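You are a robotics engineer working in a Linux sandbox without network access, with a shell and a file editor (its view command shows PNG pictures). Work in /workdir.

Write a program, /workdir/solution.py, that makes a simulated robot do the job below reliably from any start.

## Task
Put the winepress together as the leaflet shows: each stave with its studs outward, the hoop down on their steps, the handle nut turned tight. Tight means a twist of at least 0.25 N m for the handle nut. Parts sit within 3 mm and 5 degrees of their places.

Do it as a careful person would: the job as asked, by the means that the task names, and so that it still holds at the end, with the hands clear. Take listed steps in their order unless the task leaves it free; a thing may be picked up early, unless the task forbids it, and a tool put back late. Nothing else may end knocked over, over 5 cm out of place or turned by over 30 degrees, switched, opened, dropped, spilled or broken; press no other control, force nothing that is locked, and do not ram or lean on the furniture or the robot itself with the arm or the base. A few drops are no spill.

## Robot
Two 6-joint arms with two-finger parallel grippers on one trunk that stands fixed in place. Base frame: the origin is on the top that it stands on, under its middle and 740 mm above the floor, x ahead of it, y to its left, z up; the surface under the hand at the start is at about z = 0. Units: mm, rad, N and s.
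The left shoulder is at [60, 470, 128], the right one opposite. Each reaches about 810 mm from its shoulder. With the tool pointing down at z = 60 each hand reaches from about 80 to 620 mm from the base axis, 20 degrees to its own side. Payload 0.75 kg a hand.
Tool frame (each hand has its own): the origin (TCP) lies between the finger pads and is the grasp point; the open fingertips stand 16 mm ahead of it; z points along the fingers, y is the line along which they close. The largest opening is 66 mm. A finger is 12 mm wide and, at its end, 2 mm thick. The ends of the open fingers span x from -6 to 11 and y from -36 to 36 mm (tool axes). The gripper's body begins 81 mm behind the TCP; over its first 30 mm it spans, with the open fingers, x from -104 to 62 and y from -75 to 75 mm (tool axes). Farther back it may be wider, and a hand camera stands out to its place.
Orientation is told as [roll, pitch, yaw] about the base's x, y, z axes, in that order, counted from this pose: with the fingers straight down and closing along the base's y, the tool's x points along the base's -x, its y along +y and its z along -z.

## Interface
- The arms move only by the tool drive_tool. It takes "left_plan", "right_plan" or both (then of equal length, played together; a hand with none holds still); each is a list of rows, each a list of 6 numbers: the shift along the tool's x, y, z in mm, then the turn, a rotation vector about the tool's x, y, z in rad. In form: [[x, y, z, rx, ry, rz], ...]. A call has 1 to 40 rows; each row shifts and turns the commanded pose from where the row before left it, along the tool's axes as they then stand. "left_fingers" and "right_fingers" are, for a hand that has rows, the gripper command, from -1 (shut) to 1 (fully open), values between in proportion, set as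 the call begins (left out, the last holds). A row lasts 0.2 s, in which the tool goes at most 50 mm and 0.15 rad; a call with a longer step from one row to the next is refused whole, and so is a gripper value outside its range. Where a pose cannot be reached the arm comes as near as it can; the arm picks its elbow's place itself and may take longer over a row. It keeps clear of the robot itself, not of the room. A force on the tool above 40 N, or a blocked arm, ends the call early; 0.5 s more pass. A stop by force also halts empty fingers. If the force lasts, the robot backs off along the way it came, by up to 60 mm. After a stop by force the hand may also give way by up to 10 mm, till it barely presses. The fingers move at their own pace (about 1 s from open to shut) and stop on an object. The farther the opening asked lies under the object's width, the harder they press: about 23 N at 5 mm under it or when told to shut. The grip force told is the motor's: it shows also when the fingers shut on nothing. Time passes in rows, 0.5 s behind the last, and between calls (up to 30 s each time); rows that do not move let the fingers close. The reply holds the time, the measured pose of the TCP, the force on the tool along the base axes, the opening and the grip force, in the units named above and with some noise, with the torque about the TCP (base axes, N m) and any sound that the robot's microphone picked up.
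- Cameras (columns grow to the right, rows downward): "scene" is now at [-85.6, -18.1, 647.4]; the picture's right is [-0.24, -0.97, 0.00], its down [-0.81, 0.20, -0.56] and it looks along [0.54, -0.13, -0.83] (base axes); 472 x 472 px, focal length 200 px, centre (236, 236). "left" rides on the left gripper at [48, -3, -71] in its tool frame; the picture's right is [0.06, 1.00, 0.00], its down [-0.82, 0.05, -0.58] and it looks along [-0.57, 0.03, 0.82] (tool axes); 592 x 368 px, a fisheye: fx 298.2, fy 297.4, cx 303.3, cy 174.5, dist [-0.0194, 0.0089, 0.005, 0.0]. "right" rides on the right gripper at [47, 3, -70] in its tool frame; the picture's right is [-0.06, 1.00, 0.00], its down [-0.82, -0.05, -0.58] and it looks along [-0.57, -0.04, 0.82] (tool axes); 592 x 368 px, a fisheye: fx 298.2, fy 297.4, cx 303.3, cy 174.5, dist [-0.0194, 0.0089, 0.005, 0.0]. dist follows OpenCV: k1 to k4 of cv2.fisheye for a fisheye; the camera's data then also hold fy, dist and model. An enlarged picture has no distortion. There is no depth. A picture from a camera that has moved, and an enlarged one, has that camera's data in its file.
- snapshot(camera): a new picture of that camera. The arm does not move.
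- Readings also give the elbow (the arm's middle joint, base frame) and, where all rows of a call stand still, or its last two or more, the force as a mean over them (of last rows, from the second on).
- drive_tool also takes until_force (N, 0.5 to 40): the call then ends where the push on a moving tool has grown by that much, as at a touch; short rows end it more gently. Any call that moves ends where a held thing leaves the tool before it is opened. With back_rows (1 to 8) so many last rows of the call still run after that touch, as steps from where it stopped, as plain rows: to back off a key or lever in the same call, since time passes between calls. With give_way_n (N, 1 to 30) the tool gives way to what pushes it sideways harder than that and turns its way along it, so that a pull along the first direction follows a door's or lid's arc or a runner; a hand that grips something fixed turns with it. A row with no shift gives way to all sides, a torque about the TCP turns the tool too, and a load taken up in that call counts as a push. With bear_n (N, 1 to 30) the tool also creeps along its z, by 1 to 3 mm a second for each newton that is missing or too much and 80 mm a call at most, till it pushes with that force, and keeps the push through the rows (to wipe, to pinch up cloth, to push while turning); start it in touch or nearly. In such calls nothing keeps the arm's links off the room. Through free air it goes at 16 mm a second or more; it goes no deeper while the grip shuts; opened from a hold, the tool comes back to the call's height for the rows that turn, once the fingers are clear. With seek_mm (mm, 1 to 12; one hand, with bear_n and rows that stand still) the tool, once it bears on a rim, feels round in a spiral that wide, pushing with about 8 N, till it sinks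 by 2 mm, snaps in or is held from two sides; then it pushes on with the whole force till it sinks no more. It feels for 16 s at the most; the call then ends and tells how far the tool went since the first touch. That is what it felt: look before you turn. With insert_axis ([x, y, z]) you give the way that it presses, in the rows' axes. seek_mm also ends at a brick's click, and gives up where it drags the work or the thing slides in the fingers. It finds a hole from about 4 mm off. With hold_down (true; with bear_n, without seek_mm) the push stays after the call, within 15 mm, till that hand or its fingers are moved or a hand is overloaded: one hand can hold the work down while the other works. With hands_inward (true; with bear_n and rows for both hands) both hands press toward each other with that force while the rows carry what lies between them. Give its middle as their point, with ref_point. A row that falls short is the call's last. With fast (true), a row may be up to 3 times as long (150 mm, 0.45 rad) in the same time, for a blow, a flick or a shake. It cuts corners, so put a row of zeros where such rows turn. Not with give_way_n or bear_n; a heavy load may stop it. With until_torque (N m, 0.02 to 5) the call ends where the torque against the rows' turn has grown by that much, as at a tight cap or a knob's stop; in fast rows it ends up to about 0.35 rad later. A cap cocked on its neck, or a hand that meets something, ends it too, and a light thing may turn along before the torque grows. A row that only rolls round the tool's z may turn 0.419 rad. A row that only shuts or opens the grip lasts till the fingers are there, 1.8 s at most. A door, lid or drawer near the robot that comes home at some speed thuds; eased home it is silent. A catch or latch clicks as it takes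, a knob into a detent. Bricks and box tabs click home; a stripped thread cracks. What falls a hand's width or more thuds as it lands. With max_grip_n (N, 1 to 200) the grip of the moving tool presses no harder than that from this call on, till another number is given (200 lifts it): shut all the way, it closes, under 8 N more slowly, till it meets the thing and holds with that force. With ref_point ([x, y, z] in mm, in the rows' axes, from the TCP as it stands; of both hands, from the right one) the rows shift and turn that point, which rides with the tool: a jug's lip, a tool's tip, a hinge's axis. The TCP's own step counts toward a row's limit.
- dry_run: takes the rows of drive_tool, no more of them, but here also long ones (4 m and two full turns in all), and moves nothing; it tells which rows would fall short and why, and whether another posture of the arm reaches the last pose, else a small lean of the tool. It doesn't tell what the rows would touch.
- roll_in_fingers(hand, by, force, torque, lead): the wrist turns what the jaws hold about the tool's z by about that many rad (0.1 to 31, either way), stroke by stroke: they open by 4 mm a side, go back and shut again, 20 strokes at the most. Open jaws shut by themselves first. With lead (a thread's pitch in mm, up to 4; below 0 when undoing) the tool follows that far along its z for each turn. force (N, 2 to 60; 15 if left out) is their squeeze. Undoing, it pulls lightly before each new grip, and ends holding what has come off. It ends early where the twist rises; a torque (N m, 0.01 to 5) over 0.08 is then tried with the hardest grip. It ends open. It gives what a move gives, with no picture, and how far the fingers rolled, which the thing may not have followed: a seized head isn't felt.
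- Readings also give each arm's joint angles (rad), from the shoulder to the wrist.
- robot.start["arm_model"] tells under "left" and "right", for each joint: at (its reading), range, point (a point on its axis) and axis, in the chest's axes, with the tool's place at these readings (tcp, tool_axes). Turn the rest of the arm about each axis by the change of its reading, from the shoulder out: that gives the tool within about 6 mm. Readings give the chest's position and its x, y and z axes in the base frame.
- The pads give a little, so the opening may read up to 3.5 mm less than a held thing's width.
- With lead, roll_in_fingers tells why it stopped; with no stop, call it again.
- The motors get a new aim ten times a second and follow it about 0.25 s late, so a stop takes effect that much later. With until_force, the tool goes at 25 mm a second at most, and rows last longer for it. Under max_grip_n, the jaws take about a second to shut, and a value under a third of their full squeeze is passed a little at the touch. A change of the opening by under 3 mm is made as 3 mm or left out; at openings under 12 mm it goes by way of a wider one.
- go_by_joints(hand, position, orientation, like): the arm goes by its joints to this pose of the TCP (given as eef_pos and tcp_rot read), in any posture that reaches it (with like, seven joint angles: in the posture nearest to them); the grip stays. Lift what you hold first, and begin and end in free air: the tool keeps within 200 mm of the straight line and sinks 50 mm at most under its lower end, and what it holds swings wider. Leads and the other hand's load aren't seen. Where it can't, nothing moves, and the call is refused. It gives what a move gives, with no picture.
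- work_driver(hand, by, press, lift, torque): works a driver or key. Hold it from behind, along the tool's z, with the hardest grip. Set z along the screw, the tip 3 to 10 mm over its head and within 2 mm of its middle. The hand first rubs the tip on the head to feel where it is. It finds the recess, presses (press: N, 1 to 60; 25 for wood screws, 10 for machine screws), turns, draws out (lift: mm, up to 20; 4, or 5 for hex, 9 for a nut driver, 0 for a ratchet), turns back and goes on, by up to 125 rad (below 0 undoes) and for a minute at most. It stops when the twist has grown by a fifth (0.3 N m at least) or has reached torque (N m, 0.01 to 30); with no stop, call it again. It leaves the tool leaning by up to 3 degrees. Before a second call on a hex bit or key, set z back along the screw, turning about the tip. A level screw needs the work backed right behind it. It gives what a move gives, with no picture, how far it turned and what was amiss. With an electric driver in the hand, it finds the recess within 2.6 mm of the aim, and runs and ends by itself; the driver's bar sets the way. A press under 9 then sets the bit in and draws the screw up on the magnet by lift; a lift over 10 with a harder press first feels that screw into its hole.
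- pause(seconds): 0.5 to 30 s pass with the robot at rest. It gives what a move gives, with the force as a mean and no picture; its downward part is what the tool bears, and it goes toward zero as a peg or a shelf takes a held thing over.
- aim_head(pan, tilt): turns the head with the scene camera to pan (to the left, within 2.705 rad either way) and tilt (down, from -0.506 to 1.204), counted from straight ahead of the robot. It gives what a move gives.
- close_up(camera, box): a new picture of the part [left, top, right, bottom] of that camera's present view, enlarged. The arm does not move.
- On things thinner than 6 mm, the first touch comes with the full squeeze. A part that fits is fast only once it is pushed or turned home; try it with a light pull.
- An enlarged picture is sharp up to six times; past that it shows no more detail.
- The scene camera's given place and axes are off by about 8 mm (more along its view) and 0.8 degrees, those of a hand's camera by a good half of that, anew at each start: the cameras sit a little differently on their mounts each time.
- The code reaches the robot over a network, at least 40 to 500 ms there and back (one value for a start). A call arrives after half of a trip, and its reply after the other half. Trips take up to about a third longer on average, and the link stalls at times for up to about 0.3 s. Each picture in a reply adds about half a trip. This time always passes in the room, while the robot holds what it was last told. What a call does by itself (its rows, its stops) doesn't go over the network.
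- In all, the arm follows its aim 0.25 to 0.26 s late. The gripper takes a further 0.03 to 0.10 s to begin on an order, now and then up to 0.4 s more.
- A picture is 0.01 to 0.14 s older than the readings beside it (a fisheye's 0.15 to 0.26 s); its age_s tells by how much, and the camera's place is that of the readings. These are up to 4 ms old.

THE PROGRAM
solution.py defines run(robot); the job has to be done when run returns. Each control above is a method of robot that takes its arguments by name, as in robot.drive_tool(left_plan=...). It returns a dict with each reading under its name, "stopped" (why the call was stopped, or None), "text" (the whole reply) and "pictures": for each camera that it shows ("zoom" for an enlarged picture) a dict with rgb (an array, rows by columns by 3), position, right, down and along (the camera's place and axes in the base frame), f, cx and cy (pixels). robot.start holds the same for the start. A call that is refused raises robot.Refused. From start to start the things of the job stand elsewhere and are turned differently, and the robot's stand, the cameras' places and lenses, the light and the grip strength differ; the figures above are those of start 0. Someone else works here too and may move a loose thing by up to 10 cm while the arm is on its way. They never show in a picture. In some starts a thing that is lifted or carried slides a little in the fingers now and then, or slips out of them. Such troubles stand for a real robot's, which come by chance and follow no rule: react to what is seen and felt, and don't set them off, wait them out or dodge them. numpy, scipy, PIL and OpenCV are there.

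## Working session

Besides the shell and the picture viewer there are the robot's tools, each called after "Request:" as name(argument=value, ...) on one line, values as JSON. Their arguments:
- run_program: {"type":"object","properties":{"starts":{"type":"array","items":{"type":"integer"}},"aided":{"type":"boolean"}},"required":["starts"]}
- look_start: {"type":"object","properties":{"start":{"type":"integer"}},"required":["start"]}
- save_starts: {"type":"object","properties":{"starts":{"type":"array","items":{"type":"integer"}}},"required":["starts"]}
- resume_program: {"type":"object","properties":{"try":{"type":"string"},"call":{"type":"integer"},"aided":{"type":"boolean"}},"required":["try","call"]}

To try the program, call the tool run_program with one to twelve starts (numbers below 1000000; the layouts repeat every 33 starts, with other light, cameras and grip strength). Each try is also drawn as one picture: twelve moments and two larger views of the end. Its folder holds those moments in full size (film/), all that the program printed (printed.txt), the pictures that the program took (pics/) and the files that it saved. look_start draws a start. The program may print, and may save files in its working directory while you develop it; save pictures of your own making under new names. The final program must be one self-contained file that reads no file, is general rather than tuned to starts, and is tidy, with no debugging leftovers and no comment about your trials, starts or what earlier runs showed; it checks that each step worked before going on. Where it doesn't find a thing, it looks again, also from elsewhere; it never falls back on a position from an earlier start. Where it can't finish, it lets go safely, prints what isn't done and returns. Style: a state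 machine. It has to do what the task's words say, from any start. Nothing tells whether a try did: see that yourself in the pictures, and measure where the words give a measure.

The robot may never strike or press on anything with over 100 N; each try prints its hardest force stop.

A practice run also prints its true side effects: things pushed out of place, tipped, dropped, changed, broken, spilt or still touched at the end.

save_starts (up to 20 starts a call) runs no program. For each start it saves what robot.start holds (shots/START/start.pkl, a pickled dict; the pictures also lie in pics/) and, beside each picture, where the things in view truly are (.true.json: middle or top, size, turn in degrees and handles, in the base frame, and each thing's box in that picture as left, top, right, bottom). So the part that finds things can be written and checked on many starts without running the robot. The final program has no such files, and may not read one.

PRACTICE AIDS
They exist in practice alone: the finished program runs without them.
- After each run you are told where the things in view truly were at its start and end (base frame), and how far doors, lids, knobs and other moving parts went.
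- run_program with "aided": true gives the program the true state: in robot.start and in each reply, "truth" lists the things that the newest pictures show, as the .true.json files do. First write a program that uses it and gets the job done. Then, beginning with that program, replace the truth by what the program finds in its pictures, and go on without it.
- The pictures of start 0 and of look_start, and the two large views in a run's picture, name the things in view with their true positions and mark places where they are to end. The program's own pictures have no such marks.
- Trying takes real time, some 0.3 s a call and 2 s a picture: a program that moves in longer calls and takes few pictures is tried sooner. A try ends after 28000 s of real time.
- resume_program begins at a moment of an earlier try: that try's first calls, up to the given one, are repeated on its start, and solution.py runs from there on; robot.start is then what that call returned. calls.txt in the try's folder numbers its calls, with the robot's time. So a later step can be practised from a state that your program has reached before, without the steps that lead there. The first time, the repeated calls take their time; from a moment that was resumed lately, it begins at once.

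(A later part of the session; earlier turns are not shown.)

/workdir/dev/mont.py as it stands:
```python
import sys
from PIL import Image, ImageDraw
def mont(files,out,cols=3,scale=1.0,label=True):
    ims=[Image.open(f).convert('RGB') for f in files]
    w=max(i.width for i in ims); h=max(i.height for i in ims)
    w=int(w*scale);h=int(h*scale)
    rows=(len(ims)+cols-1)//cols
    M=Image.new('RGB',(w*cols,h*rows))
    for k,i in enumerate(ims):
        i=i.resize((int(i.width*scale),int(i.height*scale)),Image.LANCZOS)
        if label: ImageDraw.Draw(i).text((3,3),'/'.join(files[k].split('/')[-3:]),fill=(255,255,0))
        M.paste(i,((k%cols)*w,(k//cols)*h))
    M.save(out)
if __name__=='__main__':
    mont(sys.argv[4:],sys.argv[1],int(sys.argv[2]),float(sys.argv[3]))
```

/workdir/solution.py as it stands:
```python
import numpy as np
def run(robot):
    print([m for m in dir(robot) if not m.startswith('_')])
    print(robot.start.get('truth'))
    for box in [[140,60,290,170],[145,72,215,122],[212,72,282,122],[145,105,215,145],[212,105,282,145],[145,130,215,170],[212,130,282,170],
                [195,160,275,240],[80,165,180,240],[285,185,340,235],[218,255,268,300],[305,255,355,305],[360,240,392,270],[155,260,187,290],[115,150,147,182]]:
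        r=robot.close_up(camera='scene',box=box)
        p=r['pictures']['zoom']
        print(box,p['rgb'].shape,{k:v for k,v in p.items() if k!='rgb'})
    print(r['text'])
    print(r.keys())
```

```bash
cd /workdir; ls runs/004_start8 runs/004_start8/pics; head -c 1500 runs/004_start8/printed.txt; cat runs/004_start8/calls.txt | head; python3 dev/mont.py tmp/m.png 3 1.3 $(ls runs/004_start8/pics/*zoom*.png | sed -n 2,7p);  python3 dev/mont.py tmp/m2.png 3 1.2 $(ls runs/004_start8/pics/*zoom*.png | sed -n '1p;8,20p')
```

```text
runs/004_start8:
calls.txt
film
film.png
pics
printed.txt
solution.py

runs/004_start8/pics:
000_left.json
000_left.png
000_right.json
000_right.png
000_scene.json
000_scene.png
001_zoom.json
001_zoom.png
002_zoom.json
002_zoom.png
003_zoom.json
003_zoom.png
004_zoom.json
004_zoom.png
005_zoom.json
005_zoom.png
006_zoom.json
006_zoom.png
007_zoom.json
007_zoom.png
008_zoom.json
008_zoom.png
009_zoom.json
009_zoom.png
010_zoom.json
010_zoom.png
011_zoom.json
011_zoom.png
012_zoom.json
012_zoom.png
013_zoom.json
013_zoom.png
014_zoom.json
014_zoom.png
015_zoom.json
015_zoom.png
['Refused', 'start']
[{'name': 'press pan', 'centre': [367.0, 51.0, 100.0], 'size': [195.0, 226.0, 200.0], 'yaw': 14.0, 'tilt': 0, 'foot_top_z': [0.0, 200.0]}, {'name': 'stave', 'centre': [328.0, 466.0, 62.0], 'size': [28.0, 12.0, 112.0], 'yaw': -70.0, 'tilt': 0, 'foot_top_z': [6.0, 118.0]}, {'name': 'stave', 'centre': [344.0, 421.0, 62.0], 'size': [28.0, 12.0, 112.0], 'yaw': -70.0, 'tilt': 0, 'foot_top_z': [6.0, 118.0]}, {'name': 'stave', 'centre': [361.0, 376.0, 62.0], 'size': [28.0, 12.0, 112.0], 'yaw': -70.0, 'tilt': 0, 'foot_top_z': [6.0, 118.0]}, {'name': 'stave', 'centre': [377.0, 331.0, 62.0], 'size': [28.0, 12.0, 112.0], 'yaw': -70.0, 'tilt': 0, 'foot_top_z': [6.0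, 118.0]}, {'name': 'stave', 'centre': [393.0, 285.0, 62.0], 'size': [28.0, 12.0, 112.0], 'yaw': -70.0, 'tilt': 0, 'foot_top_z': [6.0, 118.0]}, {'name': 'stave', 'centre': [281.0, 449.0, 62.0], 'size': [28.0, 12.0, 112.0], 'yaw': -70.0, 'tilt': 0, 'foot_top_z': [6.0, 118.0]}, {'name': 'stave', 'centre': [297.0, 404.0, 62.0], 'size': [28.0, 12.0, 112.0], 'yaw': -70.0, 'tilt': 0, 'foot_top_z': [6.0, 118.0]}, {'name': 'stave', 'centre': [314.0, 359.0, 62.0], 'size': [28.0, 12.0, 112.0], 'yaw': -70.0, 'tilt': 0, 'foot_top_z': [6.0, 118.0]}, {'name': 'stave', 'centre': [330.0, 314.0, 62.0], 'size': [28.0, 12.0, 112.0], 'yaw': -70.0, 'tilt': 0, 'foot_top_z': [6.0, 118.0]}, {'name': 'stave', 'centre': [346.0, 268.0, 62.0], 'size': [28.0, 12.0, 112.0], 'yaw': -70.0, 'tilt': 0, 'foot_top_z': [6.0, 118.0]}, {'name': '1 0.1 s close_up
2 0.1 s close_up
3 0.2 s close_up
4 0.3 s close_up
5 0.4 s close_up
6 0.5 s close_up
7 0.6 s close_up
8 0.6 s close_up
9 0.7 s close_up
10 0.8 s close_up
```

View /workdir/tmp/m.png

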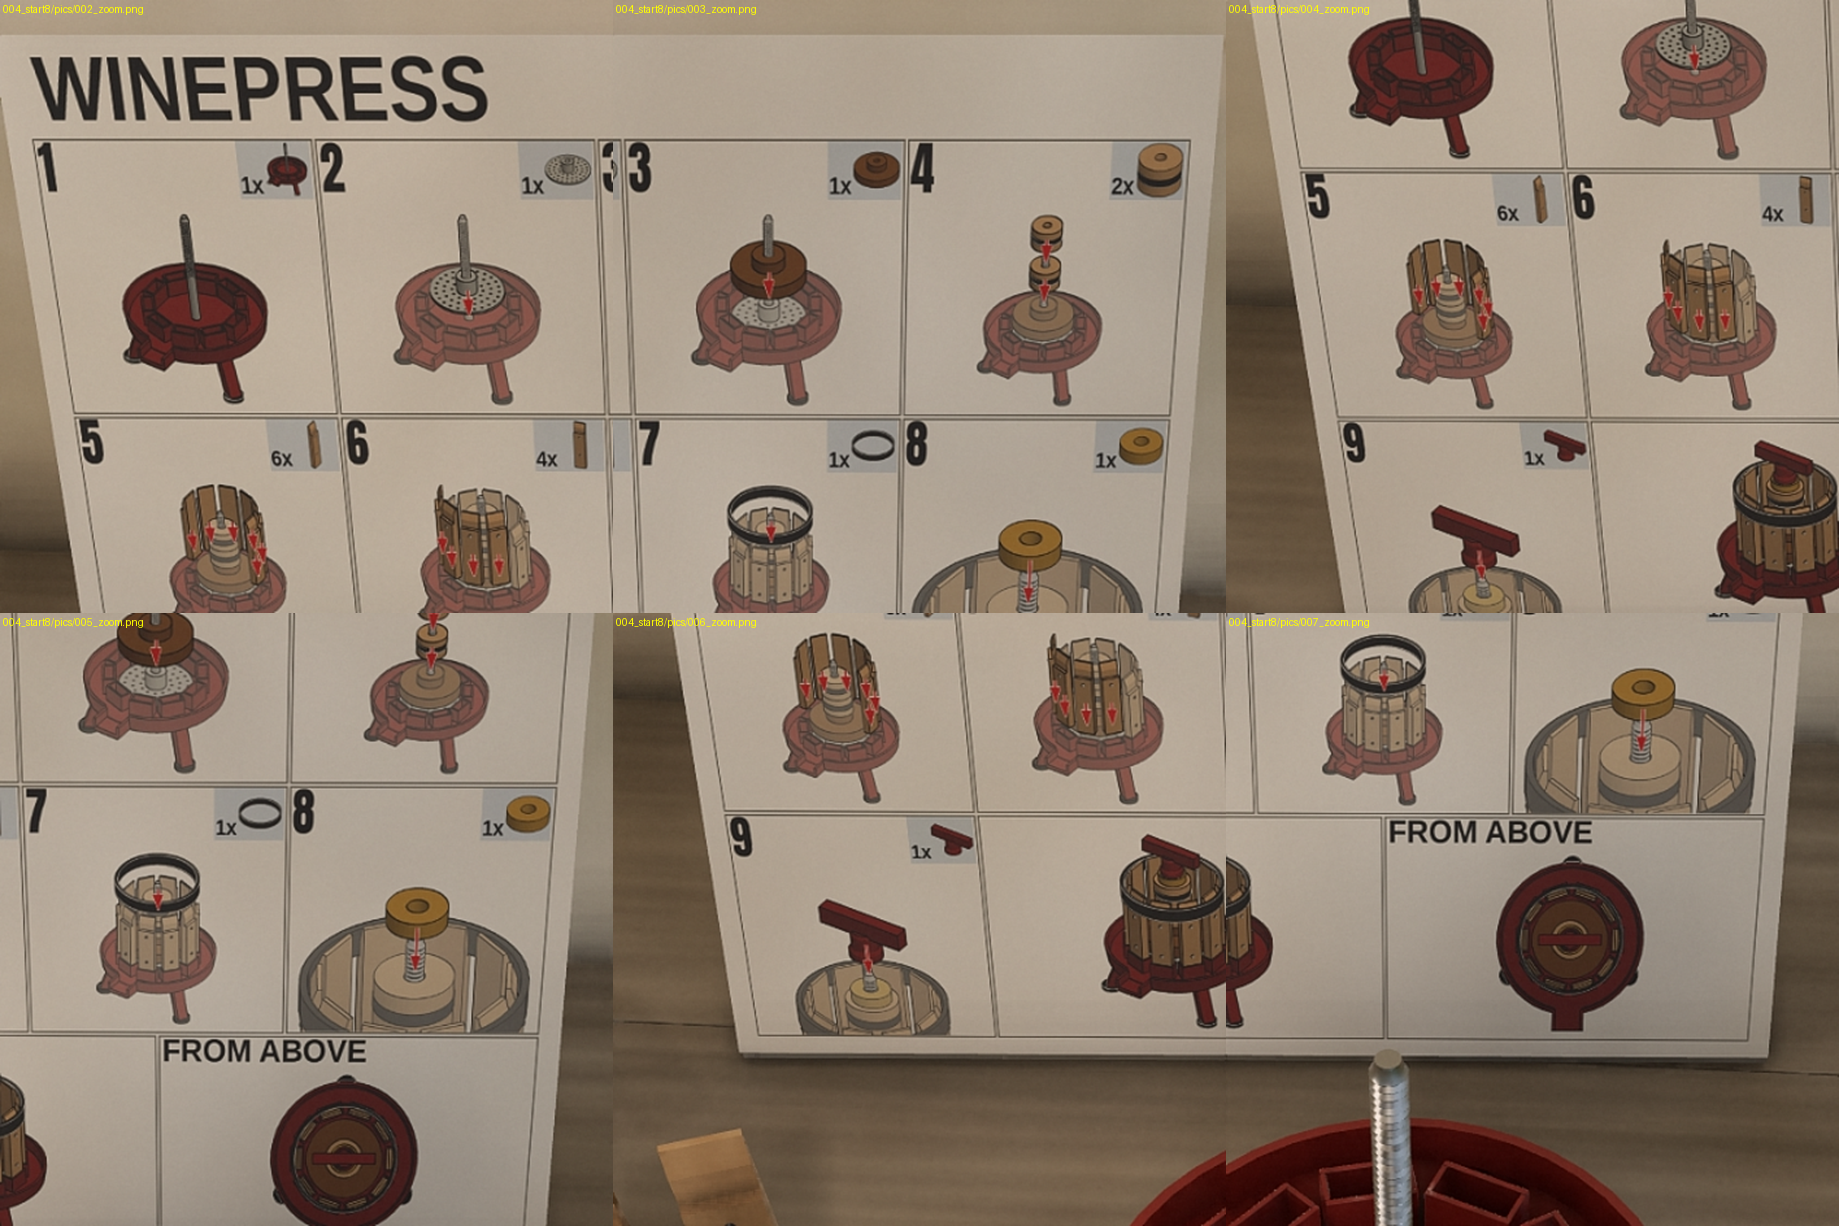

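View /workdir/tmp/m2.png

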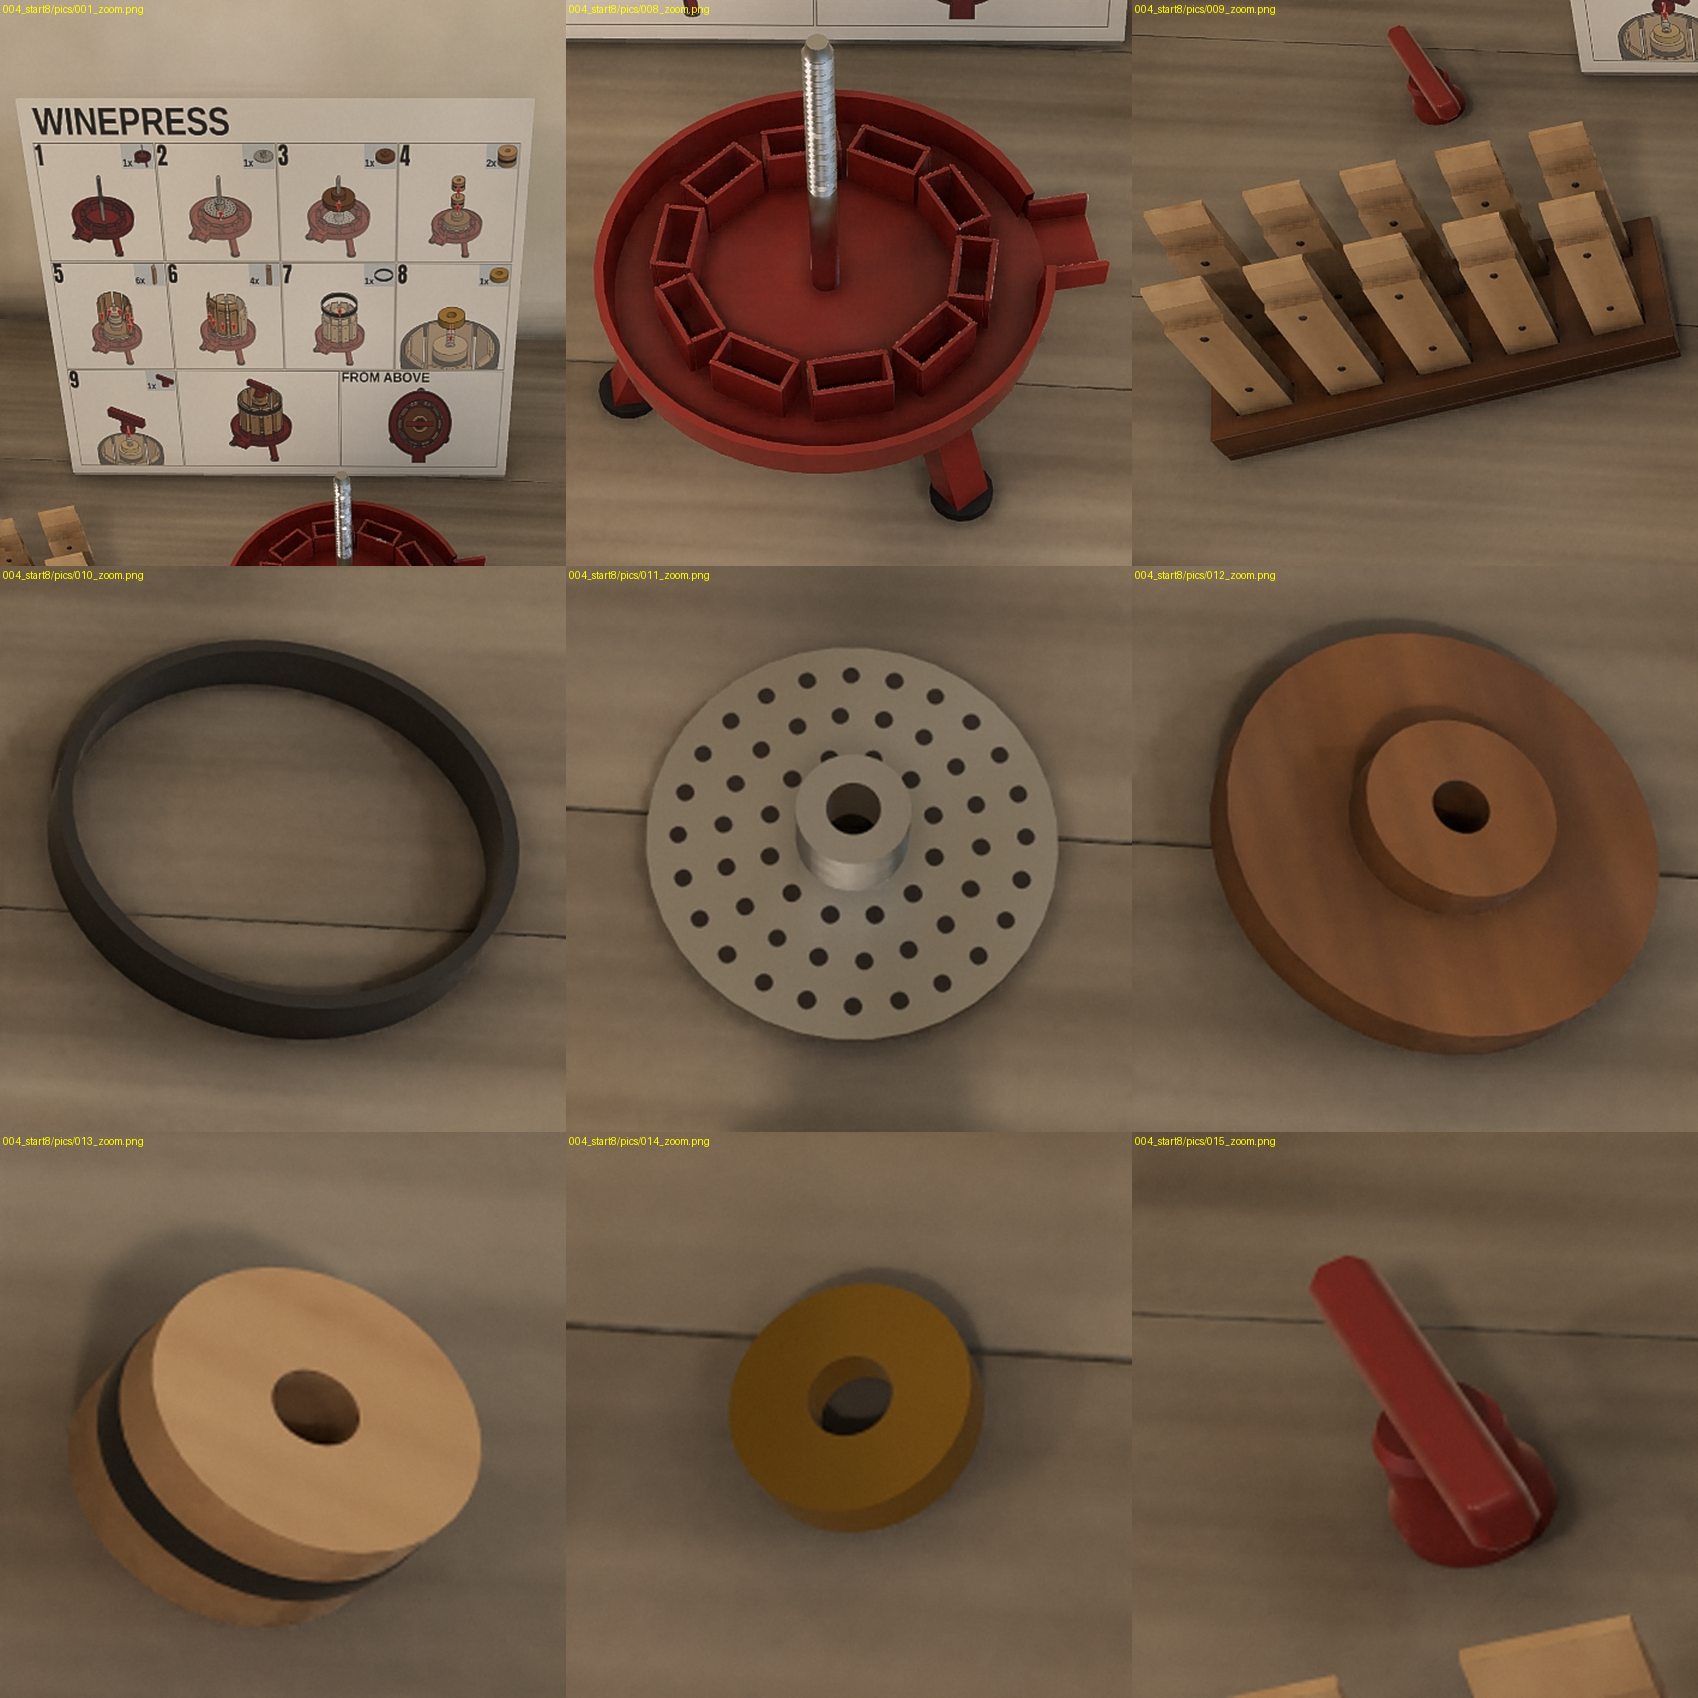

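```bash
cd /workdir; cat > dev/plib.py <<'E'
import numpy as np, time, pickle, os, sys
from scipy.spatial.transform import Rotation as Rot
R0=np.diag([-1.,1.,-1.])
def rv(v): return Rot.from_rotvec(v).as_matrix()
def lg(R): return Rot.from_matrix(R).as_rotvec()
def pose(r,h):
    return np.array(r[h+'_eef_pos'],float), Rot.from_euler('xyz',r[h+'_tcp_rot']).as_matrix()@R0
def ori(yaw=0,pitch=0,roll=0):
    return Rot.from_euler('xyz',np.radians([roll,pitch,yaw])).as_matrix()@R0
def rows_between(p,R,p2,R2,step=30,astep=0.12):
    d=p2-p; w=lg(R.T@R2)
    n=int(max(1,np.ceil(np.linalg.norm(d)/step),np.ceil(np.linalg.norm(w)/astep)))
    out=[];Rk=R.copy()
    for i in range(n):
        out.append([float(x) for x in np.r_[Rk.T@d/n,w/n]]); Rk=Rk@rv(w/n)
    return out
def brief(r,h):
    return f"t={r['clock']:.1f} p={r[h+'_eef_pos']} rot={r[h+'_tcp_rot']} F={r[h+'_contact_force']} T={r[h+'_wrist_torque']} o={r[h+'_opening']} g={r[h+'_grasp_force']} q={r[h+'_joint angles']} st={r['stopped']}"
E
cat > dev/p1.py <<'E'
def run(robot):
    print(os.getcwd(),os.listdir('.'),os.path.exists('/workdir/dev/plib.py'),sys.version)
    r=robot.start
    t0=time.time()
    h='right'
    print(brief(r,h))
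    for i in range(2):
        r=robot.drive_tool(right_plan=[[0]*6]); print('zero',brief(r,h), time.time()-t0)
    print(r['text']); print(r.keys(), list(r.get('pictures',{})))
    p,R=pose(r,h)
    r=robot.drive_tool(right_plan=rows_between(p,R,np.array([330,-200,280.]),ori())); print('go',brief(r,h), time.time()-t0)
    print(r['text'])
    for d in [[1,0,0]]*6+[[-1,0,0]]*6+[[0,1,0]]*6+[[0,-1,0]]*6+[[0,0,1]]*6+[[0,0,-1]]*6+[[0,0,20],[0,0,-20],[20,0,0],[-20,0,0],[0,20,0],[0,-20,0]]:
        r=robot.drive_tool(right_plan=[d+[0,0,0]]); print(d,brief(r,h), round(time.time()-t0,1))
    r=robot.pause(seconds=2); print('pause',brief(r,h))
    print(r['text'])
    d=robot.dry_run(right_plan=[[-400,0,0,0,0,0]]); print(d)
    r=robot.snapshot(camera='right'); print(r.keys(), r['text'],time.time()-t0)
    r=robot.close_up(camera='right',box=[150,0,450,300]); print(r['text'],{k:(v.shape if k=='rgb' else v) for k,v in r['pictures']['zoom'].items()},time.time()-t0)
    r=robot.close_up(camera='right',box=[0,0,592,368]); print(r['text'],{k:(v.shape if k=='rgb' else v) for k,v in r['pictures']['zoom'].items()},time.time()-t0)
    r=robot.close_up(camera='right',box=[0,0,150,100]); print(r['text'],{k:(v.shape if k=='rgb' else v) for k,v in r['pictures']['zoom'].items()},time.time()-t0)
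    r=robot.snapshot(camera='scene')
E
cat dev/plib.py dev/p1.py > solution.py
```

```text
(no output)
```

Request:
run_program(starts=[8])

```text
start 8: the program ran to its end; ended at 39 s after 52 calls; force stops 0; side effects: none; picture: runs/005_start8/film.png
truly, at the start (base frame, mm): press pan middle [367.0, 51.0, 100.0], turned 14.0 degrees; stave middle [328.0, 466.0, 62.0], turned -70.0 degrees; stave middle [344.0, 421.0, 62.0], turned -70.0 degrees; stave middle [361.0, 376.0, 62.0], turned -70.0 degrees; stave middle [377.0, 331.0, 62.0], turned -70.0 degrees; stave middle [393.0, 285.0, 62.0], turned -70.0 degrees; stave middle [281.0, 449.0, 62.0], turned -70.0 degrees; stave middle [297.0, 404.0, 62.0], turned -70.0 degrees; stave middle [314.0, 359.0, 62.0], turned -70.0 degrees; stave middle [330.0, 314.0, 62.0], turned -70.0 degrees; stave middle [346.0, 268.0, 62.0], turned -70.0 degrees; hoop middle [387.0, -201.0, 9.0], turned -80.0 degrees; drain disc middle [143.0, 10.0, 11.0], turned -12.0 degrees; pressing plate middle [150.0, -233.0, 15.0], turned 10.0 degrees; spacer block middle [223.0, -364.0, 15.0], turned 64.0 degrees; spacer block middle [530.0, -187.0, 15.0], turned 165.0 degrees
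truly, at the end (base frame, mm): press pan middle [367.0, 51.0, 100.0], turned 14.0 degrees; stave middle [328.0, 466.0, 62.0], turned -70.0 degrees; stave middle [344.0, 421.0, 62.0], turned -70.0 degrees; stave middle [361.0, 376.0, 62.0], turned -70.0 degrees; stave middle [377.0, 331.0, 62.0], turned -70.0 degrees; stave middle [393.0, 285.0, 62.0], turned -70.0 degrees; stave middle [281.0, 449.0, 62.0], turned -70.0 degrees; stave middle [297.0, 404.0, 62.0], turned -70.0 degrees; stave middle [314.0, 359.0, 62.0], turned -70.0 degrees; stave middle [330.0, 314.0, 62.0], turned -70.0 degrees; stave middle [346.0, 268.0, 62.0], turned -70.0 degrees; hoop middle [387.0, -201.0, 9.0], turned -80.0 degrees; drain disc middle [143.0, 10.0, 11.0], turned -12.0 degrees; pressing plate middle [150.0, -233.0, 15.0], turned 10.0 degrees; spacer block middle [223.0, -364.0, 15.0], turned 64.0 degrees; spacer block middle [530.0, -187.0, 15.0], turned 165.0 degrees
T=[-0.14, 0.18, 0.0] o=66.0 g=0.0 q=[0.794, 0.122, 0.0, 1.267, -0.01, 1.773, 0.791] st=None 38.6
pause t=38.6 p=[332.0, -196.2, 273.0] rot=[-0.023, 0.007, 0.001] F=[9.0, 10.2, 5.8] T=[-0.15, 0.18, -0.03] o=66.0 g=0.1 q=[0.794, 0.12, 0.0, 1.271, -0.01, 1.773, 0.791] st=None
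clock: 38.6
left_eef_pos: [296.3, 354.0, 327.7]
left_tcp_rot: [0.002, 0.012, 0.0]
left_contact_force: [-0.6, -0.6, 0.0]
left_mean force: [-0.54, -0.1, -0.22]
left_wrist_torque: [0.02, -0.06, 0.03]
left_opening: 66.0
left_grasp_force: 0.0
left_joint angles: [0.454, -0.258, 0.0, 1.51, 0.003, 1.904, 0.454]
left_elbow: [42.9, 477.8, 433.0]
right_eef_pos: [332.0, -196.2, 273.0]
right_tcp_rot: [-0.023, 0.007, 0.001]
right_contact_force: [9.0, 10.2, 5.8]
right_mean force: [10.52, 11.06, 6.82]
right_wrist_torque: [-0.15, 0.18, -0.03]
right_opening: 66.0
right_grasp_force: 0.1
right_joint angles: [0.794, 0.12, 0.0, 1.271, -0.01, 1.773, 0.791]
right_elbow: [127.1, -402.1, 418.9]
chest position: [0.1, 0.1, 128.1]
chest axes: [[1.0, 0.0, 0.0], [0.0, 1.0, 0.0], [0.0, 0.0, 1.0]]
head pan, tilt: [0.072, 1.037]
{'stopped': None, 'text': 'right hand would fall short: row 1 (row 1: joint 5 at its end (1 is at the shoulder); short by 260.0 mm and 0.0 rad; no clear posture reaches the last pose from here)', 'right hand would fall short': 'row 1 (row 1: joint 5 at its end (1 is at the shoulder); short by 260.0 mm and 0.0 rad; no clear posture reaches the last pose from here)', 'pictures': {}}
dict_keys(['stopped', 'text', 'taken', 'pictures']) taken 42.1712121963501
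1.55 times; it has an f, cx and cy of its own {'position': array([ 284.4, -191.7,  344.3]), 'right': array([ 0.0593,  0.998 , -0.0222]), 'down': array([ 0.8207, -0.036 ,  0.5702]), 'along': array([ 0.5682, -0.052 , -0.8212]), 'f': 461.0, 'cx': 303.8, 'cy': 353.6, 'age_s': 0.191, 'rgb': (592, 592, 3)} 42.996440410614014
0.46 times; it has an f, cx and cy of its own {'position': array([ 284.4, -191.7,  344.3]), 'right': array([ 0.0593,  0.998 , -0.0222]), 'down': array([ 0.8207, -0.036 ,  0.5702]), 'along': array([ 0.5682, -0.052 , -0.8212]), 'f': 138.0, 'cx': 295.8, 'cy': 295.8, 'age_s': 0.191, 'rgb': (592, 592, 3)} 43.85492491722107
1.07 times; it has an f, cx and cy of its own {'position': array([ 284.4, -191.8,  344.3]), 'right': array([ 0.0593,  0.998 , -0.0222]), 'down': array([ 0.8207, -0.036 ,  0.5702]), 'along': array([ 0.5682, -0.052 , -0.8212]), 'f': 318.1, 'cx': 682.1, 'cy': 682.1, 'age_s': 0.19, 'rgb': (592, 592, 3)} 44.69092130661011
```

```bash
cd /workdir; d=$(ls -d runs/* | tail -1); ls $d $d/pics | head -40; cut -c1-230 $d/printed.txt
```

```text
runs/005_start8:
calls.txt
film
film.png
pics
printed.txt
solution.py

runs/005_start8/pics:
000_left.json
000_left.png
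000_right.json
000_right.png
000_scene.json
000_scene.png
055_right.json
055_right.png
056_zoom.json
056_zoom.png
057_zoom.json
057_zoom.png
058_zoom.json
058_zoom.png
059_scene.json
059_scene.png
/workdir/runs/005_start8 ['.link', 'solution.py', 'printed.txt', 'pics'] True 3.13.15 (main, Aug  5 2026, 12:25:43) [GCC 15.3.0]
t=0.0 p=[300.5, -470.6, 325.1] rot=[-0.002, 0.012, 0.002] F=[0.2, 0.6, -1.0] T=[0.0, 0.0, 0.0] o=66.0 g=0.1 q=[0.0, -0.333, 0.0, 1.587, -0.002, 1.901, -0.003] st=None
zero t=0.8 p=[300.5, -470.6, 325.1] rot=[-0.002, 0.012, 0.002] F=[-2.6, 0.3, -2.6] T=[0.02, -0.19, 0.01] o=66.0 g=0.0 q=[0.0, -0.333, 0.0, 1.587, -0.002, 1.902, -0.003] st=None 0.9885210990905762
zero t=1.5 p=[300.5, -470.6, 325.1] rot=[-0.002, 0.012, 0.002] F=[-1.5, -0.1, -1.2] T=[-0.01, -0.18, 0.01] o=66.0 g=0.1 q=[0.0, -0.333, 0.0, 1.587, -0.002, 1.902, -0.003] st=None 1.9073281288146973
clock: 1.5
left_eef_pos: [296.1, 354.0, 327.1]
left_tcp_rot: [0.003, 0.012, 0.0]
left_contact_force: [-4.4, 1.9, -3.9]
left_mean force: [-3.49, 0.81, -4.07]
left_wrist_torque: [-0.01, -0.31, 0.03]
left_opening: 66.0
left_grasp_force: 0.1
left_joint angles: [0.456, -0.26, 0.0, 1.513, 0.002, 1.901, 0.454]
left_elbow: [43.0, 479.2, 433.0]
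right_eef_pos: [300.5, -470.6, 325.1]
right_tcp_rot: [-0.002, 0.012, 0.002]
right_contact_force: [-1.5, -0.1, -1.2]
right_mean force: [-2.14, -0.05, -2.32]
right_wrist_torque: [-0.01, -0.18, 0.01]
right_opening: 66.0
right_grasp_force: 0.1
right_joint angles: [0.0, -0.333, 0.0, 1.587, -0.002, 1.902, -0.003]
right_elbow: [18.1, -470.0, 431.0]
right joints allow a turn about the tool's z of: [2.967, -2.967]
chest position: [0.1, 0.1, 128.1]
chest axes: [[1.0, 0.0, 0.0], [0.0, 1.0, 0.0], [0.0, 0.0, 1.0]]
head pan, tilt: [0.072, 1.037]
dict_keys(['stopped', 'text', 'clock', 'left_eef_pos', 'left_tcp_rot', 'left_contact_force', 'left_mean force', 'left_wrist_torque', 'left_opening', 'left_grasp_force', 'left_joint angles', 'left_elbow', 'right_eef_pos', 'right_tc
go t=4.1 p=[328.2, -201.3, 279.0] rot=[-0.014, 0.0, 0.005] F=[-8.0, -9.1, -8.3] T=[0.08, 0.04, 0.02] o=66.0 g=0.2 q=[0.791, 0.094, 0.0, 1.285, -0.009, 1.775, 0.784] st=None 4.6640801429748535
clock: 4.1
left_eef_pos: [296.1, 354.0, 327.3]
left_tcp_rot: [0.003, 0.012, 0.0]
left_contact_force: [-2.8, -1.0, -3.5]
left_wrist_torque: [-0.03, -0.28, 0.03]
left_opening: 66.0
left_grasp_force: 0.0
left_joint angles: [0.456, -0.26, 0.0, 1.511, 0.002, 1.901, 0.454]
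left_elbow: [43.0, 479.2, 433.0]
right_eef_pos: [328.2, -201.3, 279.0]
right_tcp_rot: [-0.014, 0.0, 0.005]
right_contact_force: [-8.0, -9.1, -8.3]
right_wrist_torque: [0.08, 0.04, 0.02]
right_opening: 66.0
right_grasp_force: 0.2
right_joint angles: [0.791, 0.094, 0.0, 1.285, -0.009, 1.775, 0.784]
right_elbow: [121.1, -408.1, 421.1]
right joints allow a turn about the tool's z of: [2.269, -3.84]
chest position: [0.1, 0.1, 128.1]
chest axes: [[1.0, 0.0, 0.0], [0.0, 1.0, 0.0], [0.0, 0.0, 1.0]]
head pan, tilt: [0.072, 1.037]
[1, 0, 0] t=4.8 p=[328.9, -200.5, 279.1] rot=[-0.014, 0.0, 0.002] F=[-8.3, -9.1, -8.2] T=[0.14, -0.05, 0.0] o=66.0 g=0.0 q=[0.791, 0.096, 0.0, 1.281, -0.009, 1.775, 0.785] st=None 5.5
[1, 0, 0] t=5.6 p=[328.0, -199.6, 279.2] rot=[-0.012, 0.0, 0.003] F=[-0.5, -2.2, 1.1] T=[-0.12, 0.29, 0.05] o=66.0 g=0.1 q=[0.796, 0.096, 0.0, 1.279, -0.009, 1.775, 0.791] st=None 6.3
[1, 0, 0] t=6.4 p=[328.1, -199.4, 279.2] rot=[-0.012, -0.002, 0.003] F=[5.4, 4.2, 5.3] T=[-0.1, 0.21, 0.04] o=66.0 g=0.0 q=[0.796, 0.096, 0.0, 1.281, -0.009, 1.773, 0.791] st=None 7.3
[1, 0, 0] t=7.1 p=[327.5, -199.0, 278.3] rot=[-0.014, 0.0, 0.004] F=[6.6, 4.5, 6.0] T=[-0.1, 0.27, 0.03] o=66.0 g=0.0 q=[0.798, 0.096, 0.0, 1.283, -0.009, 1.773, 0.792] st=None 8.1
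[1, 0, 0] t=7.9 p=[327.0, -198.6, 278.2] rot=[-0.014, 0.0, 0.004] F=[6.3, 5.6, 4.8] T=[-0.04, 0.18, 0.06] o=66.0 g=0.1 q=[0.799, 0.096, 0.0, 1.283, -0.009, 1.772, 0.794] st=None 8.8
[1, 0, 0] t=8.7 p=[326.6, -198.7, 277.5] rot=[-0.016, 0.002, 0.004] F=[7.1, 6.6, 6.5] T=[-0.13, 0.26, -0.01] o=66.0 g=0.1 q=[0.799, 0.096, 0.0, 1.286, -0.009, 1.772, 0.794] st=None 9.6
[-1, 0, 0] t=9.4 p=[326.3, -198.1, 277.1] rot=[-0.016, 0.002, 0.004] F=[7.3, 6.7, 7.1] T=[-0.12, 0.23, 0.01] o=66.0 g=0.1 q=[0.801, 0.096, 0.0, 1.288, -0.009, 1.77, 0.794] st=None 10.4
[-1, 0, 0] t=10.2 p=[326.3, -198.2, 277.1] rot=[-0.016, 0.002, 0.004] F=[0.9, 0.6, 1.3] T=[0.04, 0.06, 0.03] o=66.0 g=0.1 q=[0.801, 0.096, 0.0, 1.288, -0.009, 1.77, 0.794] st=None 11.2
[-1, 0, 0] t=10.9 p=[326.3, -198.2, 277.1] rot=[-0.016, 0.002, 0.004] F=[-2.1, -3.3, -3.1] T=[0.13, 0.02, -0.01] o=66.0 g=0.1 q=[0.801, 0.096, 0.0, 1.288, -0.009, 1.77, 0.794] st=None 12.0
[-1, 0, 0] t=11.7 p=[326.7, -198.4, 277.2] rot=[-0.016, 0.0, 0.004] F=[-6.0, -5.8, -6.6] T=[0.16, -0.03, 0.02] o=66.0 g=0.1 q=[0.799, 0.096, 0.0, 1.288, -0.01, 1.77, 0.794] st=None 13.1
[-1, 0, 0] t=12.4 p=[327.9, -199.4, 277.7] rot=[-0.014, 0.0, 0.004] F=[-8.4, -7.2, -8.4] T=[0.23, -0.1, -0.02] o=66.0 g=0.1 q=[0.796, 0.096, 0.0, 1.285, -0.01, 1.77, 0.791] st=None 13.7
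[-1, 0, 0] t=13.2 p=[328.0, -199.3, 277.8] rot=[-0.014, -0.002, 0.004] F=[-7.4, -7.5, -6.8] T=[0.19, -0.09, 0.0] o=66.0 g=0.0 q=[0.796, 0.096, 0.0, 1.285, -0.01, 1.77, 0.791] st=None 14.5
[0, 1, 0] t=14.0 p=[328.3, -198.6, 278.0] rot=[-0.012, -0.002, 0.003] F=[-9.2, -7.8, -8.4] T=[0.25, -0.11, -0.01] o=66.0 g=0.1 q=[0.796, 0.098, 0.0, 1.281, -0.01, 1.77, 0.791] st=None 15.3
[0, 1, 0] t=14.7 p=[329.0, -198.1, 278.0] rot=[-0.012, -0.002, 0.003] F=[-8.3, -7.9, -7.5] T=[0.22, -0.12, 0.0] o=66.0 g=0.0 q=[0.796, 0.101, 0.0, 1.278, -0.01, 1.772, 0.791] st=None 15.8
[0, 1, 0] t=15.5 p=[329.4, -197.6, 278.1] rot=[-0.012, -0.002, 0.002] F=[-8.8, -9.0, -8.0] T=[0.23, -0.1, 0.07] o=66.0 g=0.0 q=[0.796, 0.103, 0.0, 1.274, -0.01, 1.773, 0.791] st=None 16.6
[0, 1, 0] t=16.2 p=[329.8, -197.1, 278.1] rot=[-0.012, -0.002, 0.003] F=[-9.0, -9.2, -7.5] T=[0.25, -0.11, 0.05] o=66.0 g=0.0 q=[0.796, 0.106, 0.0, 1.271, -0.01, 1.773, 0.791] st=None 17.4
[0, 1, 0] t=17.0 p=[329.9, -195.9, 277.4] rot=[-0.014, 0.0, 0.004] F=[-8.3, -8.7, -8.0] T=[0.13, -0.05, -0.02] o=66.0 g=0.0 q=[0.798, 0.11, 0.0, 1.267, -0.01, 1.773, 0.792] st=None 18.3
[0, 1, 0] t=17.8 p=[330.2, -195.5, 277.6] rot=[-0.012, -0.001, 0.004] F=[-7.7, -9.5, -8.4] T=[0.23, -0.09, 0.06] o=66.0 g=0.0 q=[0.798, 0.112, 0.0, 1.265, -0.01, 1.773, 0.792] st=None 19.3
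[0, -1, 0] t=18.5 p=[330.3, -195.4, 277.7] rot=[-0.012, -0.001, 0.004] F=[-8.6, -8.9, -7.2] T=[0.19, -0.08, 0.04] o=66.0 g=0.1 q=[0.799, 0.112, 0.0, 1.265, -0.01, 1.773, 0.792] st=None 20.4
[0, -1, 0] t=19.3 p=[330.1, -195.3, 277.9] rot=[-0.012, -0.001, 0.004] F=[-2.1, -2.6, -3.0] T=[0.17, -0.11, 0.01] o=66.0 g=0.0 q=[0.799, 0.112, 0.0, 1.264, -0.01, 1.773, 0.792] st=None 21.4
[0, -1, 0] t=20.0 p=[330.1, -195.3, 277.9] rot=[-0.012, -0.001, 0.004] F=[-0.7, 0.8, 0.0] T=[0.15, -0.03, -0.01] o=66.0 g=0.1 q=[0.799, 0.112, 0.0, 1.264, -0.01, 1.773, 0.792] st=None 22.5
[0, -1, 0] t=20.8 p=[330.1, -195.4, 277.9] rot=[-0.012, -0.001, 0.004] F=[3.9, 3.3, 3.4] T=[0.04, 0.01, -0.04] o=66.0 g=0.1 q=[0.799, 0.112, 0.0, 1.264, -0.01, 1.773, 0.792] st=None 23.2
[0, -1, 0] t=21.5 p=[330.9, -195.9, 277.9] rot=[-0.012, -0.001, 0.004] F=[6.2, 6.6, 6.0] T=[0.0, 0.06, -0.03] o=66.0 g=0.0 q=[0.796, 0.112, 0.0, 1.265, -0.01, 1.773, 0.791] st=None 23.8
[0, -1, 0] t=22.3 p=[330.9, -195.9, 277.8] rot=[-0.014, -0.002, 0.004] F=[5.5, 6.5, 5.7] T=[-0.03, 0.07, -0.05] o=66.0 g=0.0 q=[0.796, 0.112, 0.0, 1.265, -0.01, 1.773, 0.791] st=None 24.7
[0, 0, 1] t=23.1 p=[330.9, -197.1, 276.6] rot=[-0.016, 0.002, 0.003] F=[6.1, 6.7, 5.2] T=[-0.13, 0.2, -0.01] o=66.0 g=0.1 q=[0.794, 0.112, 0.0, 1.269, -0.01, 1.773, 0.789] st=None 25.5
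[0, 0, 1] t=23.8 p=[331.0, -197.0, 275.8] rot=[-0.016, 0.002, 0.003] F=[6.9, 7.9, 6.5] T=[-0.12, 0.23, -0.03] o=66.0 g=0.1 q=[0.794, 0.112, 0.0, 1.272, -0.01, 1.772, 0.789] st=None 26.2
[0, 0, 1] t=24.6 p=[331.0, -197.0, 272.4] rot=[-0.019, 0.003, 0.004] F=[8.2, 9.5, 6.6] T=[-0.15, 0.19, 0.01] o=66.0 g=0.2 q=[0.794, 0.112, 0.0, 1.283, -0.01, 1.763, 0.789] st=None 26.8
[0, 0, 1] t=25.3 p=[331.4, -197.2, 271.5] rot=[-0.019, 0.003, 0.004] F=[8.7, 8.8, 6.3] T=[-0.14, 0.22, 0.03] o=66.0 g=0.1 q=[0.794, 0.11, 0.0, 1.288, -0.01, 1.759, 0.789] st=None 27.6
[0, 0, 1] t=26.1 p=[331.4, -197.1, 271.2] rot=[-0.019, 0.003, 0.004] F=[8.8, 9.0, 6.4] T=[-0.16, 0.23, -0.05] o=66.0 g=0.0 q=[0.794, 0.11, 0.0, 1.29, -0.01, 1.758, 0.789] st=None 28.3
[0, 0, 1] t=26.9 p=[331.1, -197.0, 269.6] rot=[-0.019, 0.003, 0.004] F=[9.1, 8.9, 7.4] T=[-0.15, 0.19, 0.0] o=66.0 g=0.2 q=[0.794, 0.11, 0.0, 1.295, -0.01, 1.752, 0.789] st=None 29.0
[0, 0, -1] t=27.6 p=[331.0, -197.1, 269.6] rot=[-0.019, 0.003, 0.004] F=[5.1, 7.0, 2.3] T=[0.03, 0.03, -0.01] o=66.0 g=0.2 q=[0.794, 0.11, 0.0, 1.295, -0.01, 1.752, 0.789] st=None 29.9
[0, 0, -1] t=28.4 p=[330.9, -197.2, 269.6] rot=[-0.019, 0.003, 0.004] F=[3.7, 3.4, -1.0] T=[0.25, -0.13, -0.03] o=66.0 g=0.0 q=[0.794, 0.11, 0.0, 1.295, -0.01, 1.752, 0.789] st=None 30.5
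[0, 0, -1] t=29.1 p=[330.6, -197.7, 269.4] rot=[-0.021, 0.007, 0.003] F=[0.8, 0.9, -3.8] T=[0.19, -0.12, 0.0] o=66.0 g=0.0 q=[0.794, 0.11, 0.0, 1.295, -0.01, 1.758, 0.789] st=None 31.2
[0, 0, -1] t=29.9 p=[330.1, -198.2, 269.9] rot=[-0.022, 0.009, 0.003] F=[-2.4, -1.4, -7.0] T=[0.17, -0.12, -0.02] o=66.0 g=0.1 q=[0.794, 0.11, 0.0, 1.293, -0.01, 1.761, 0.787] st=None 32.0
[0, 0, -1] t=30.6 p=[330.1, -198.4, 270.7] rot=[-0.024, 0.009, 0.003] F=[-2.1, -3.0, -7.5] T=[0.21, -0.16, 0.01] o=66.0 g=0.1 q=[0.794, 0.11, 0.0, 1.292, -0.01, 1.763, 0.787] st=None 32.9
[0, 0, -1] t=31.4 p=[329.9, -198.6, 272.5] rot=[-0.022, 0.007, 0.003] F=[-2.3, -1.4, -6.8] T=[0.21, -0.16, 0.01] o=66.0 g=0.1 q=[0.794, 0.108, 0.0, 1.286, -0.01, 1.768, 0.787] st=None 33.8
[0, 0, 20] t=32.2 p=[331.4, -197.2, 252.9] rot=[-0.022, 0.007, 0.003] F=[10.4, 11.4, 6.7] T=[-0.13, 0.18, -0.01] o=66.0 g=0.1 q=[0.794, 0.106, 0.0, 1.356, -0.01, 1.702, 0.787] st=None 34.5
[0, 0, -20] t=32.9 p=[330.0, -198.8, 273.4] rot=[-0.019, 0.003, 0.004] F=[-4.4, -5.3, -6.6] T=[0.15, -0.12, -0.04] o=66.0 g=0.0 q=[0.794, 0.105, 0.0, 1.288, -0.01, 1.765, 0.787] st=None 35.5
[20, 0, 0] t=33.8 p=[313.0, -197.5, 274.0] rot=[-0.023, 0.005, 0.005] F=[9.6, 11.2, 8.2] T=[-0.16, 0.17, 0.01] o=66.0 g=0.1 q=[0.829, 0.07, 0.0, 1.332, -0.01, 1.761, 0.82] st=None 36.2
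[-20, 0, 0] t=34.5 p=[329.0, -200.0, 277.3] rot=[-0.014, -0.002, 0.002] F=[-8.7, -8.7, -8.0] T=[0.18, -0.13, 0.0] o=66.0 g=0.0 q=[0.792, 0.096, 0.0, 1.286, -0.01, 1.768, 0.789] st=None 37.0
[0, 20, 0] t=35.3 p=[330.0, -180.8, 277.4] rot=[-0.014, -0.002, 0.005] F=[-8.0, -10.1, -9.0] T=[0.21, -0.11, 0.01] o=66.0 g=0.1 q=[0.826, 0.15, 0.0, 1.216, -0.01, 1.785, 0.817] st=None 37.9
[0, -20, 0] t=36.1 p=[332.3, -195.8, 273.3] rot=[-0.023, 0.007, 0.001] F=[11.4, 10.6, 7.2] T=[-0.14, 0.18, 0.0] o=66.0 g=0.0 q=[0.794, 0.122, 0.0, 1.267, -0.01, 1.773, 0.791] st=None 38.6
pause t=38.6 p=[332.0, -196.2, 273.0] rot=[-0.023, 0.007, 0.001] F=[9.0, 10.2, 5.8] T=[-0.15, 0.18, -0.03] o=66.0 g=0.1 q=[0.794, 0.12, 0.0, 1.271, -0.01, 1.773, 0.791] st=None
clock: 38.6
left_eef_pos: [296.3, 354.0, 327.7]
left_tcp_rot: [0.002, 0.012, 0.0]
left_contact_force: [-0.6, -0.6, 0.0]
left_mean force: [-0.54, -0.1, -0.22]
left_wrist_torque: [0.02, -0.06, 0.03]
left_opening: 66.0
left_grasp_force: 0.0
left_joint angles: [0.454, -0.258, 0.0, 1.51, 0.003, 1.904, 0.454]
left_elbow: [42.9, 477.8, 433.0]
right_eef_pos: [332.0, -196.2, 273.0]
right_tcp_rot: [-0.023, 0.007, 0.001]
right_contact_force: [9.0, 10.2, 5.8]
right_mean force: [10.52, 11.06, 6.82]
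right_wrist_torque: [-0.15, 0.18, -0.03]
right_opening: 66.0
right_grasp_force: 0.1
right_joint angles: [0.794, 0.12, 0.0, 1.271, -0.01, 1.773, 0.791]
right_elbow: [127.1, -402.1, 418.9]
chest position: [0.1, 0.1, 128.1]
chest axes: [[1.0, 0.0, 0.0], [0.0, 1.0, 0.0], [0.0, 0.0, 1.0]]
head pan, tilt: [0.072, 1.037]
{'stopped': None, 'text': 'right hand would fall short: row 1 (row 1: joint 5 at its end (1 is at the shoulder); short by 260.0 mm and 0.0 rad; no clear posture reaches the last pose from here)', 'right hand would fall short': 'ro
dict_keys(['stopped', 'text', 'taken', 'pictures']) taken 42.1712121963501
1.55 times; it has an f, cx and cy of its own {'position': array([ 284.4, -191.7,  344.3]), 'right': array([ 0.0593,  0.998 , -0.0222]), 'down': array([ 0.8207, -0.036 ,  0.5702]), 'along': array([ 0.5682, -0.052 , -0.8212]), 'f':
0.46 times; it has an f, cx and cy of its own {'position': array([ 284.4, -191.7,  344.3]), 'right': array([ 0.0593,  0.998 , -0.0222]), 'down': array([ 0.8207, -0.036 ,  0.5702]), 'along': array([ 0.5682, -0.052 , -0.8212]), 'f':
1.07 times; it has an f, cx and cy of its own {'position': array([ 284.4, -191.8,  344.3]), 'right': array([ 0.0593,  0.998 , -0.0222]), 'down': array([ 0.8207, -0.036 ,  0.5702]), 'along': array([ 0.5682, -0.052 , -0.8212]), 'f':
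```

```bash
cd /workdir; d=runs/005_start8/pics; python3 dev/mont.py tmp/m.png 3 1 $d/055_right.png $d/056_zoom.png $d/057_zoom.png; 
cat >> dev/plib.py <<'E'
class P:
    def __init__(s,robot):
        s.robot=robot; s.r=robot.start; s.cmd={}
        for h in ('left','right'):
            p,R=pose(s.r,h); s.cmd[h]=(p+[0,0,5],R)
        s.log=[]
    def go(s,h,p2,R2,fingers=None,**kw):
        p,R=s.cmd[h]; p2=np.array(p2,float)
        rows=rows_between(p,R,p2,R2,45,0.14)
        a={h+'_plan':rows}
        if fingers is not None: a[h+'_fingers']=fingers
        s.r=s.robot.drive_tool(**a,**kw); s.cmd[h]=(p2,R2)
        print('go',p2,brief(s.r,h))
        return s.r
    def keep(s,r,tag):
        for k,p in r['pictures'].items(): s.log.append(dict(tag=tag,cam=k,pic=p,read={a:b for a,b in s.r.items() if a not in('pictures','text')},truth=r.get('truth')))
        pickle.dump(s.log,open('log.pkl','wb'))
        return list(r['pictures'].values())[0]
    def snap(s,c,tag=''): return s.keep(s.robot.snapshot(camera=c),tag+':'+c)
    def zoom(s,c,box,tag=''): return s.keep(s.robot.close_up(camera=c,box=[float(x) for x in box]),tag+':'+c)
def project(pic,X):
    d=np.atleast_2d(X)-pic['position']
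    x,y,z=d@pic['right'],d@pic['down'],d@pic['along']
    if pic.get('model')=='fisheye':
        r=np.hypot(x,y); t=np.arctan2(r,z); k=pic['dist']
        td=t*(1+k[0]*t**2+k[1]*t**4+k[2]*t**6+k[3]*t**8); s=td/np.maximum(r,1e-9)
        return np.c_[pic['cx']+pic['f']*x*s,pic['cy']+pic['fy']*y*s]
    return np.c_[pic['cx']+pic['f']*x/z,pic['cy']+pic['f']*y/z]
def boxat(pic,X,rad):
    u=project(pic,X)[0]; d=np.linalg.norm(np.array(X)-pic['position'])
    h=pic['f']*rad/d
    H,W=pic['rgb'].shape[:2]
    return [max(0,u[0]-h),max(0,u[1]-h),min(W,u[0]+h),min(H,u[1]+h)]
E
cat > dev/p2.py <<'E'
def run(robot):
    a=P(robot)
    sc=robot.start['pictures']['scene']
    # gripper views: tool z perpendicular to the view
    c=sc['position']; X=np.array([230,-200,330.])
    v=(X-c)/np.linalg.norm(X-c)
    z=np.cross(v,[0,0,1.]); z/=np.linalg.norm(z); z=-z if z[1]<0 else z
    up=np.cross(z,v); up=up if up[2]>0 else -up
    x=-up; y=np.cross(z,x); R=np.c_[x,y,z]
    print(R)
    a.go('right',[330,-300,330],ori(yaw=50,pitch=-40))
    a.go('right',X+70*z,R)
    a.zoom('scene',boxat(sc,X,150),'side')
    a.zoom('scene',boxat(sc,X+30*z,70),'side')
    a.go('right',X+70*z,R@rv([0,0,np.pi/2]))
    a.zoom('scene',boxat(sc,X,150),'front')
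    a.zoom('scene',boxat(sc,X+30*z,70),'front')
    a.go('right',X+70*z,R@rv([0,0,-np.pi/2]))
    a.zoom('scene',boxat(sc,X,150),'back')
    a.go('right',X+70*z,R@rv([0,0,-np.pi/2]),fingers=-0.6)
    a.go('right',X+70*z,R@rv([0,0,-np.pi/2]))
    a.zoom('scene',boxat(sc,X+30*z,70),'back')
    a.zoom('right',[150,60,450,360],'fingers')
    a.go('right',[330,-300,330],ori(yaw=50,pitch=-40),fingers=1)
    # pan from the left hand
    a.go('left',[290,130,260],ori(yaw=-40))
    p=a.snap('left','pan')
    a.zoom('left',boxat(p,[367,63,70],110),'pan')
    a.go('left',[240,250,200],ori(yaw=-60,pitch=-30))
    p=a.snap('left','pan')
    a.zoom('left',boxat(p,[367,63,110],120),'pan')
    a.zoom('left',boxat(p,[367,63,190],25),'tip')
    a.zoom('left',boxat(p,[340,110,70],45),'sock')
    a.go('left',[300,300,200],ori(yaw=-70))
    a.go('left',[340,440,190],ori(yaw=-70))
    p=a.snap('left','stave')
    a.zoom('left',boxat(p,[350,340,80],90),'stave')
    a.go('left',[250,520,150],ori(yaw=-70,pitch=-35))
    p=a.snap('left','stave')
    a.zoom('left',boxat(p,[281,449,80],70),'stave')
    a.go('left',[300,500,260],ori(yaw=0))
    a.go('left',[470,380,200],ori(yaw=0))
    p=a.snap('left','nut')
    a.snap('scene')
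E
cat dev/plib.py dev/p2.py > solution.py
```

```text
(no output)
```

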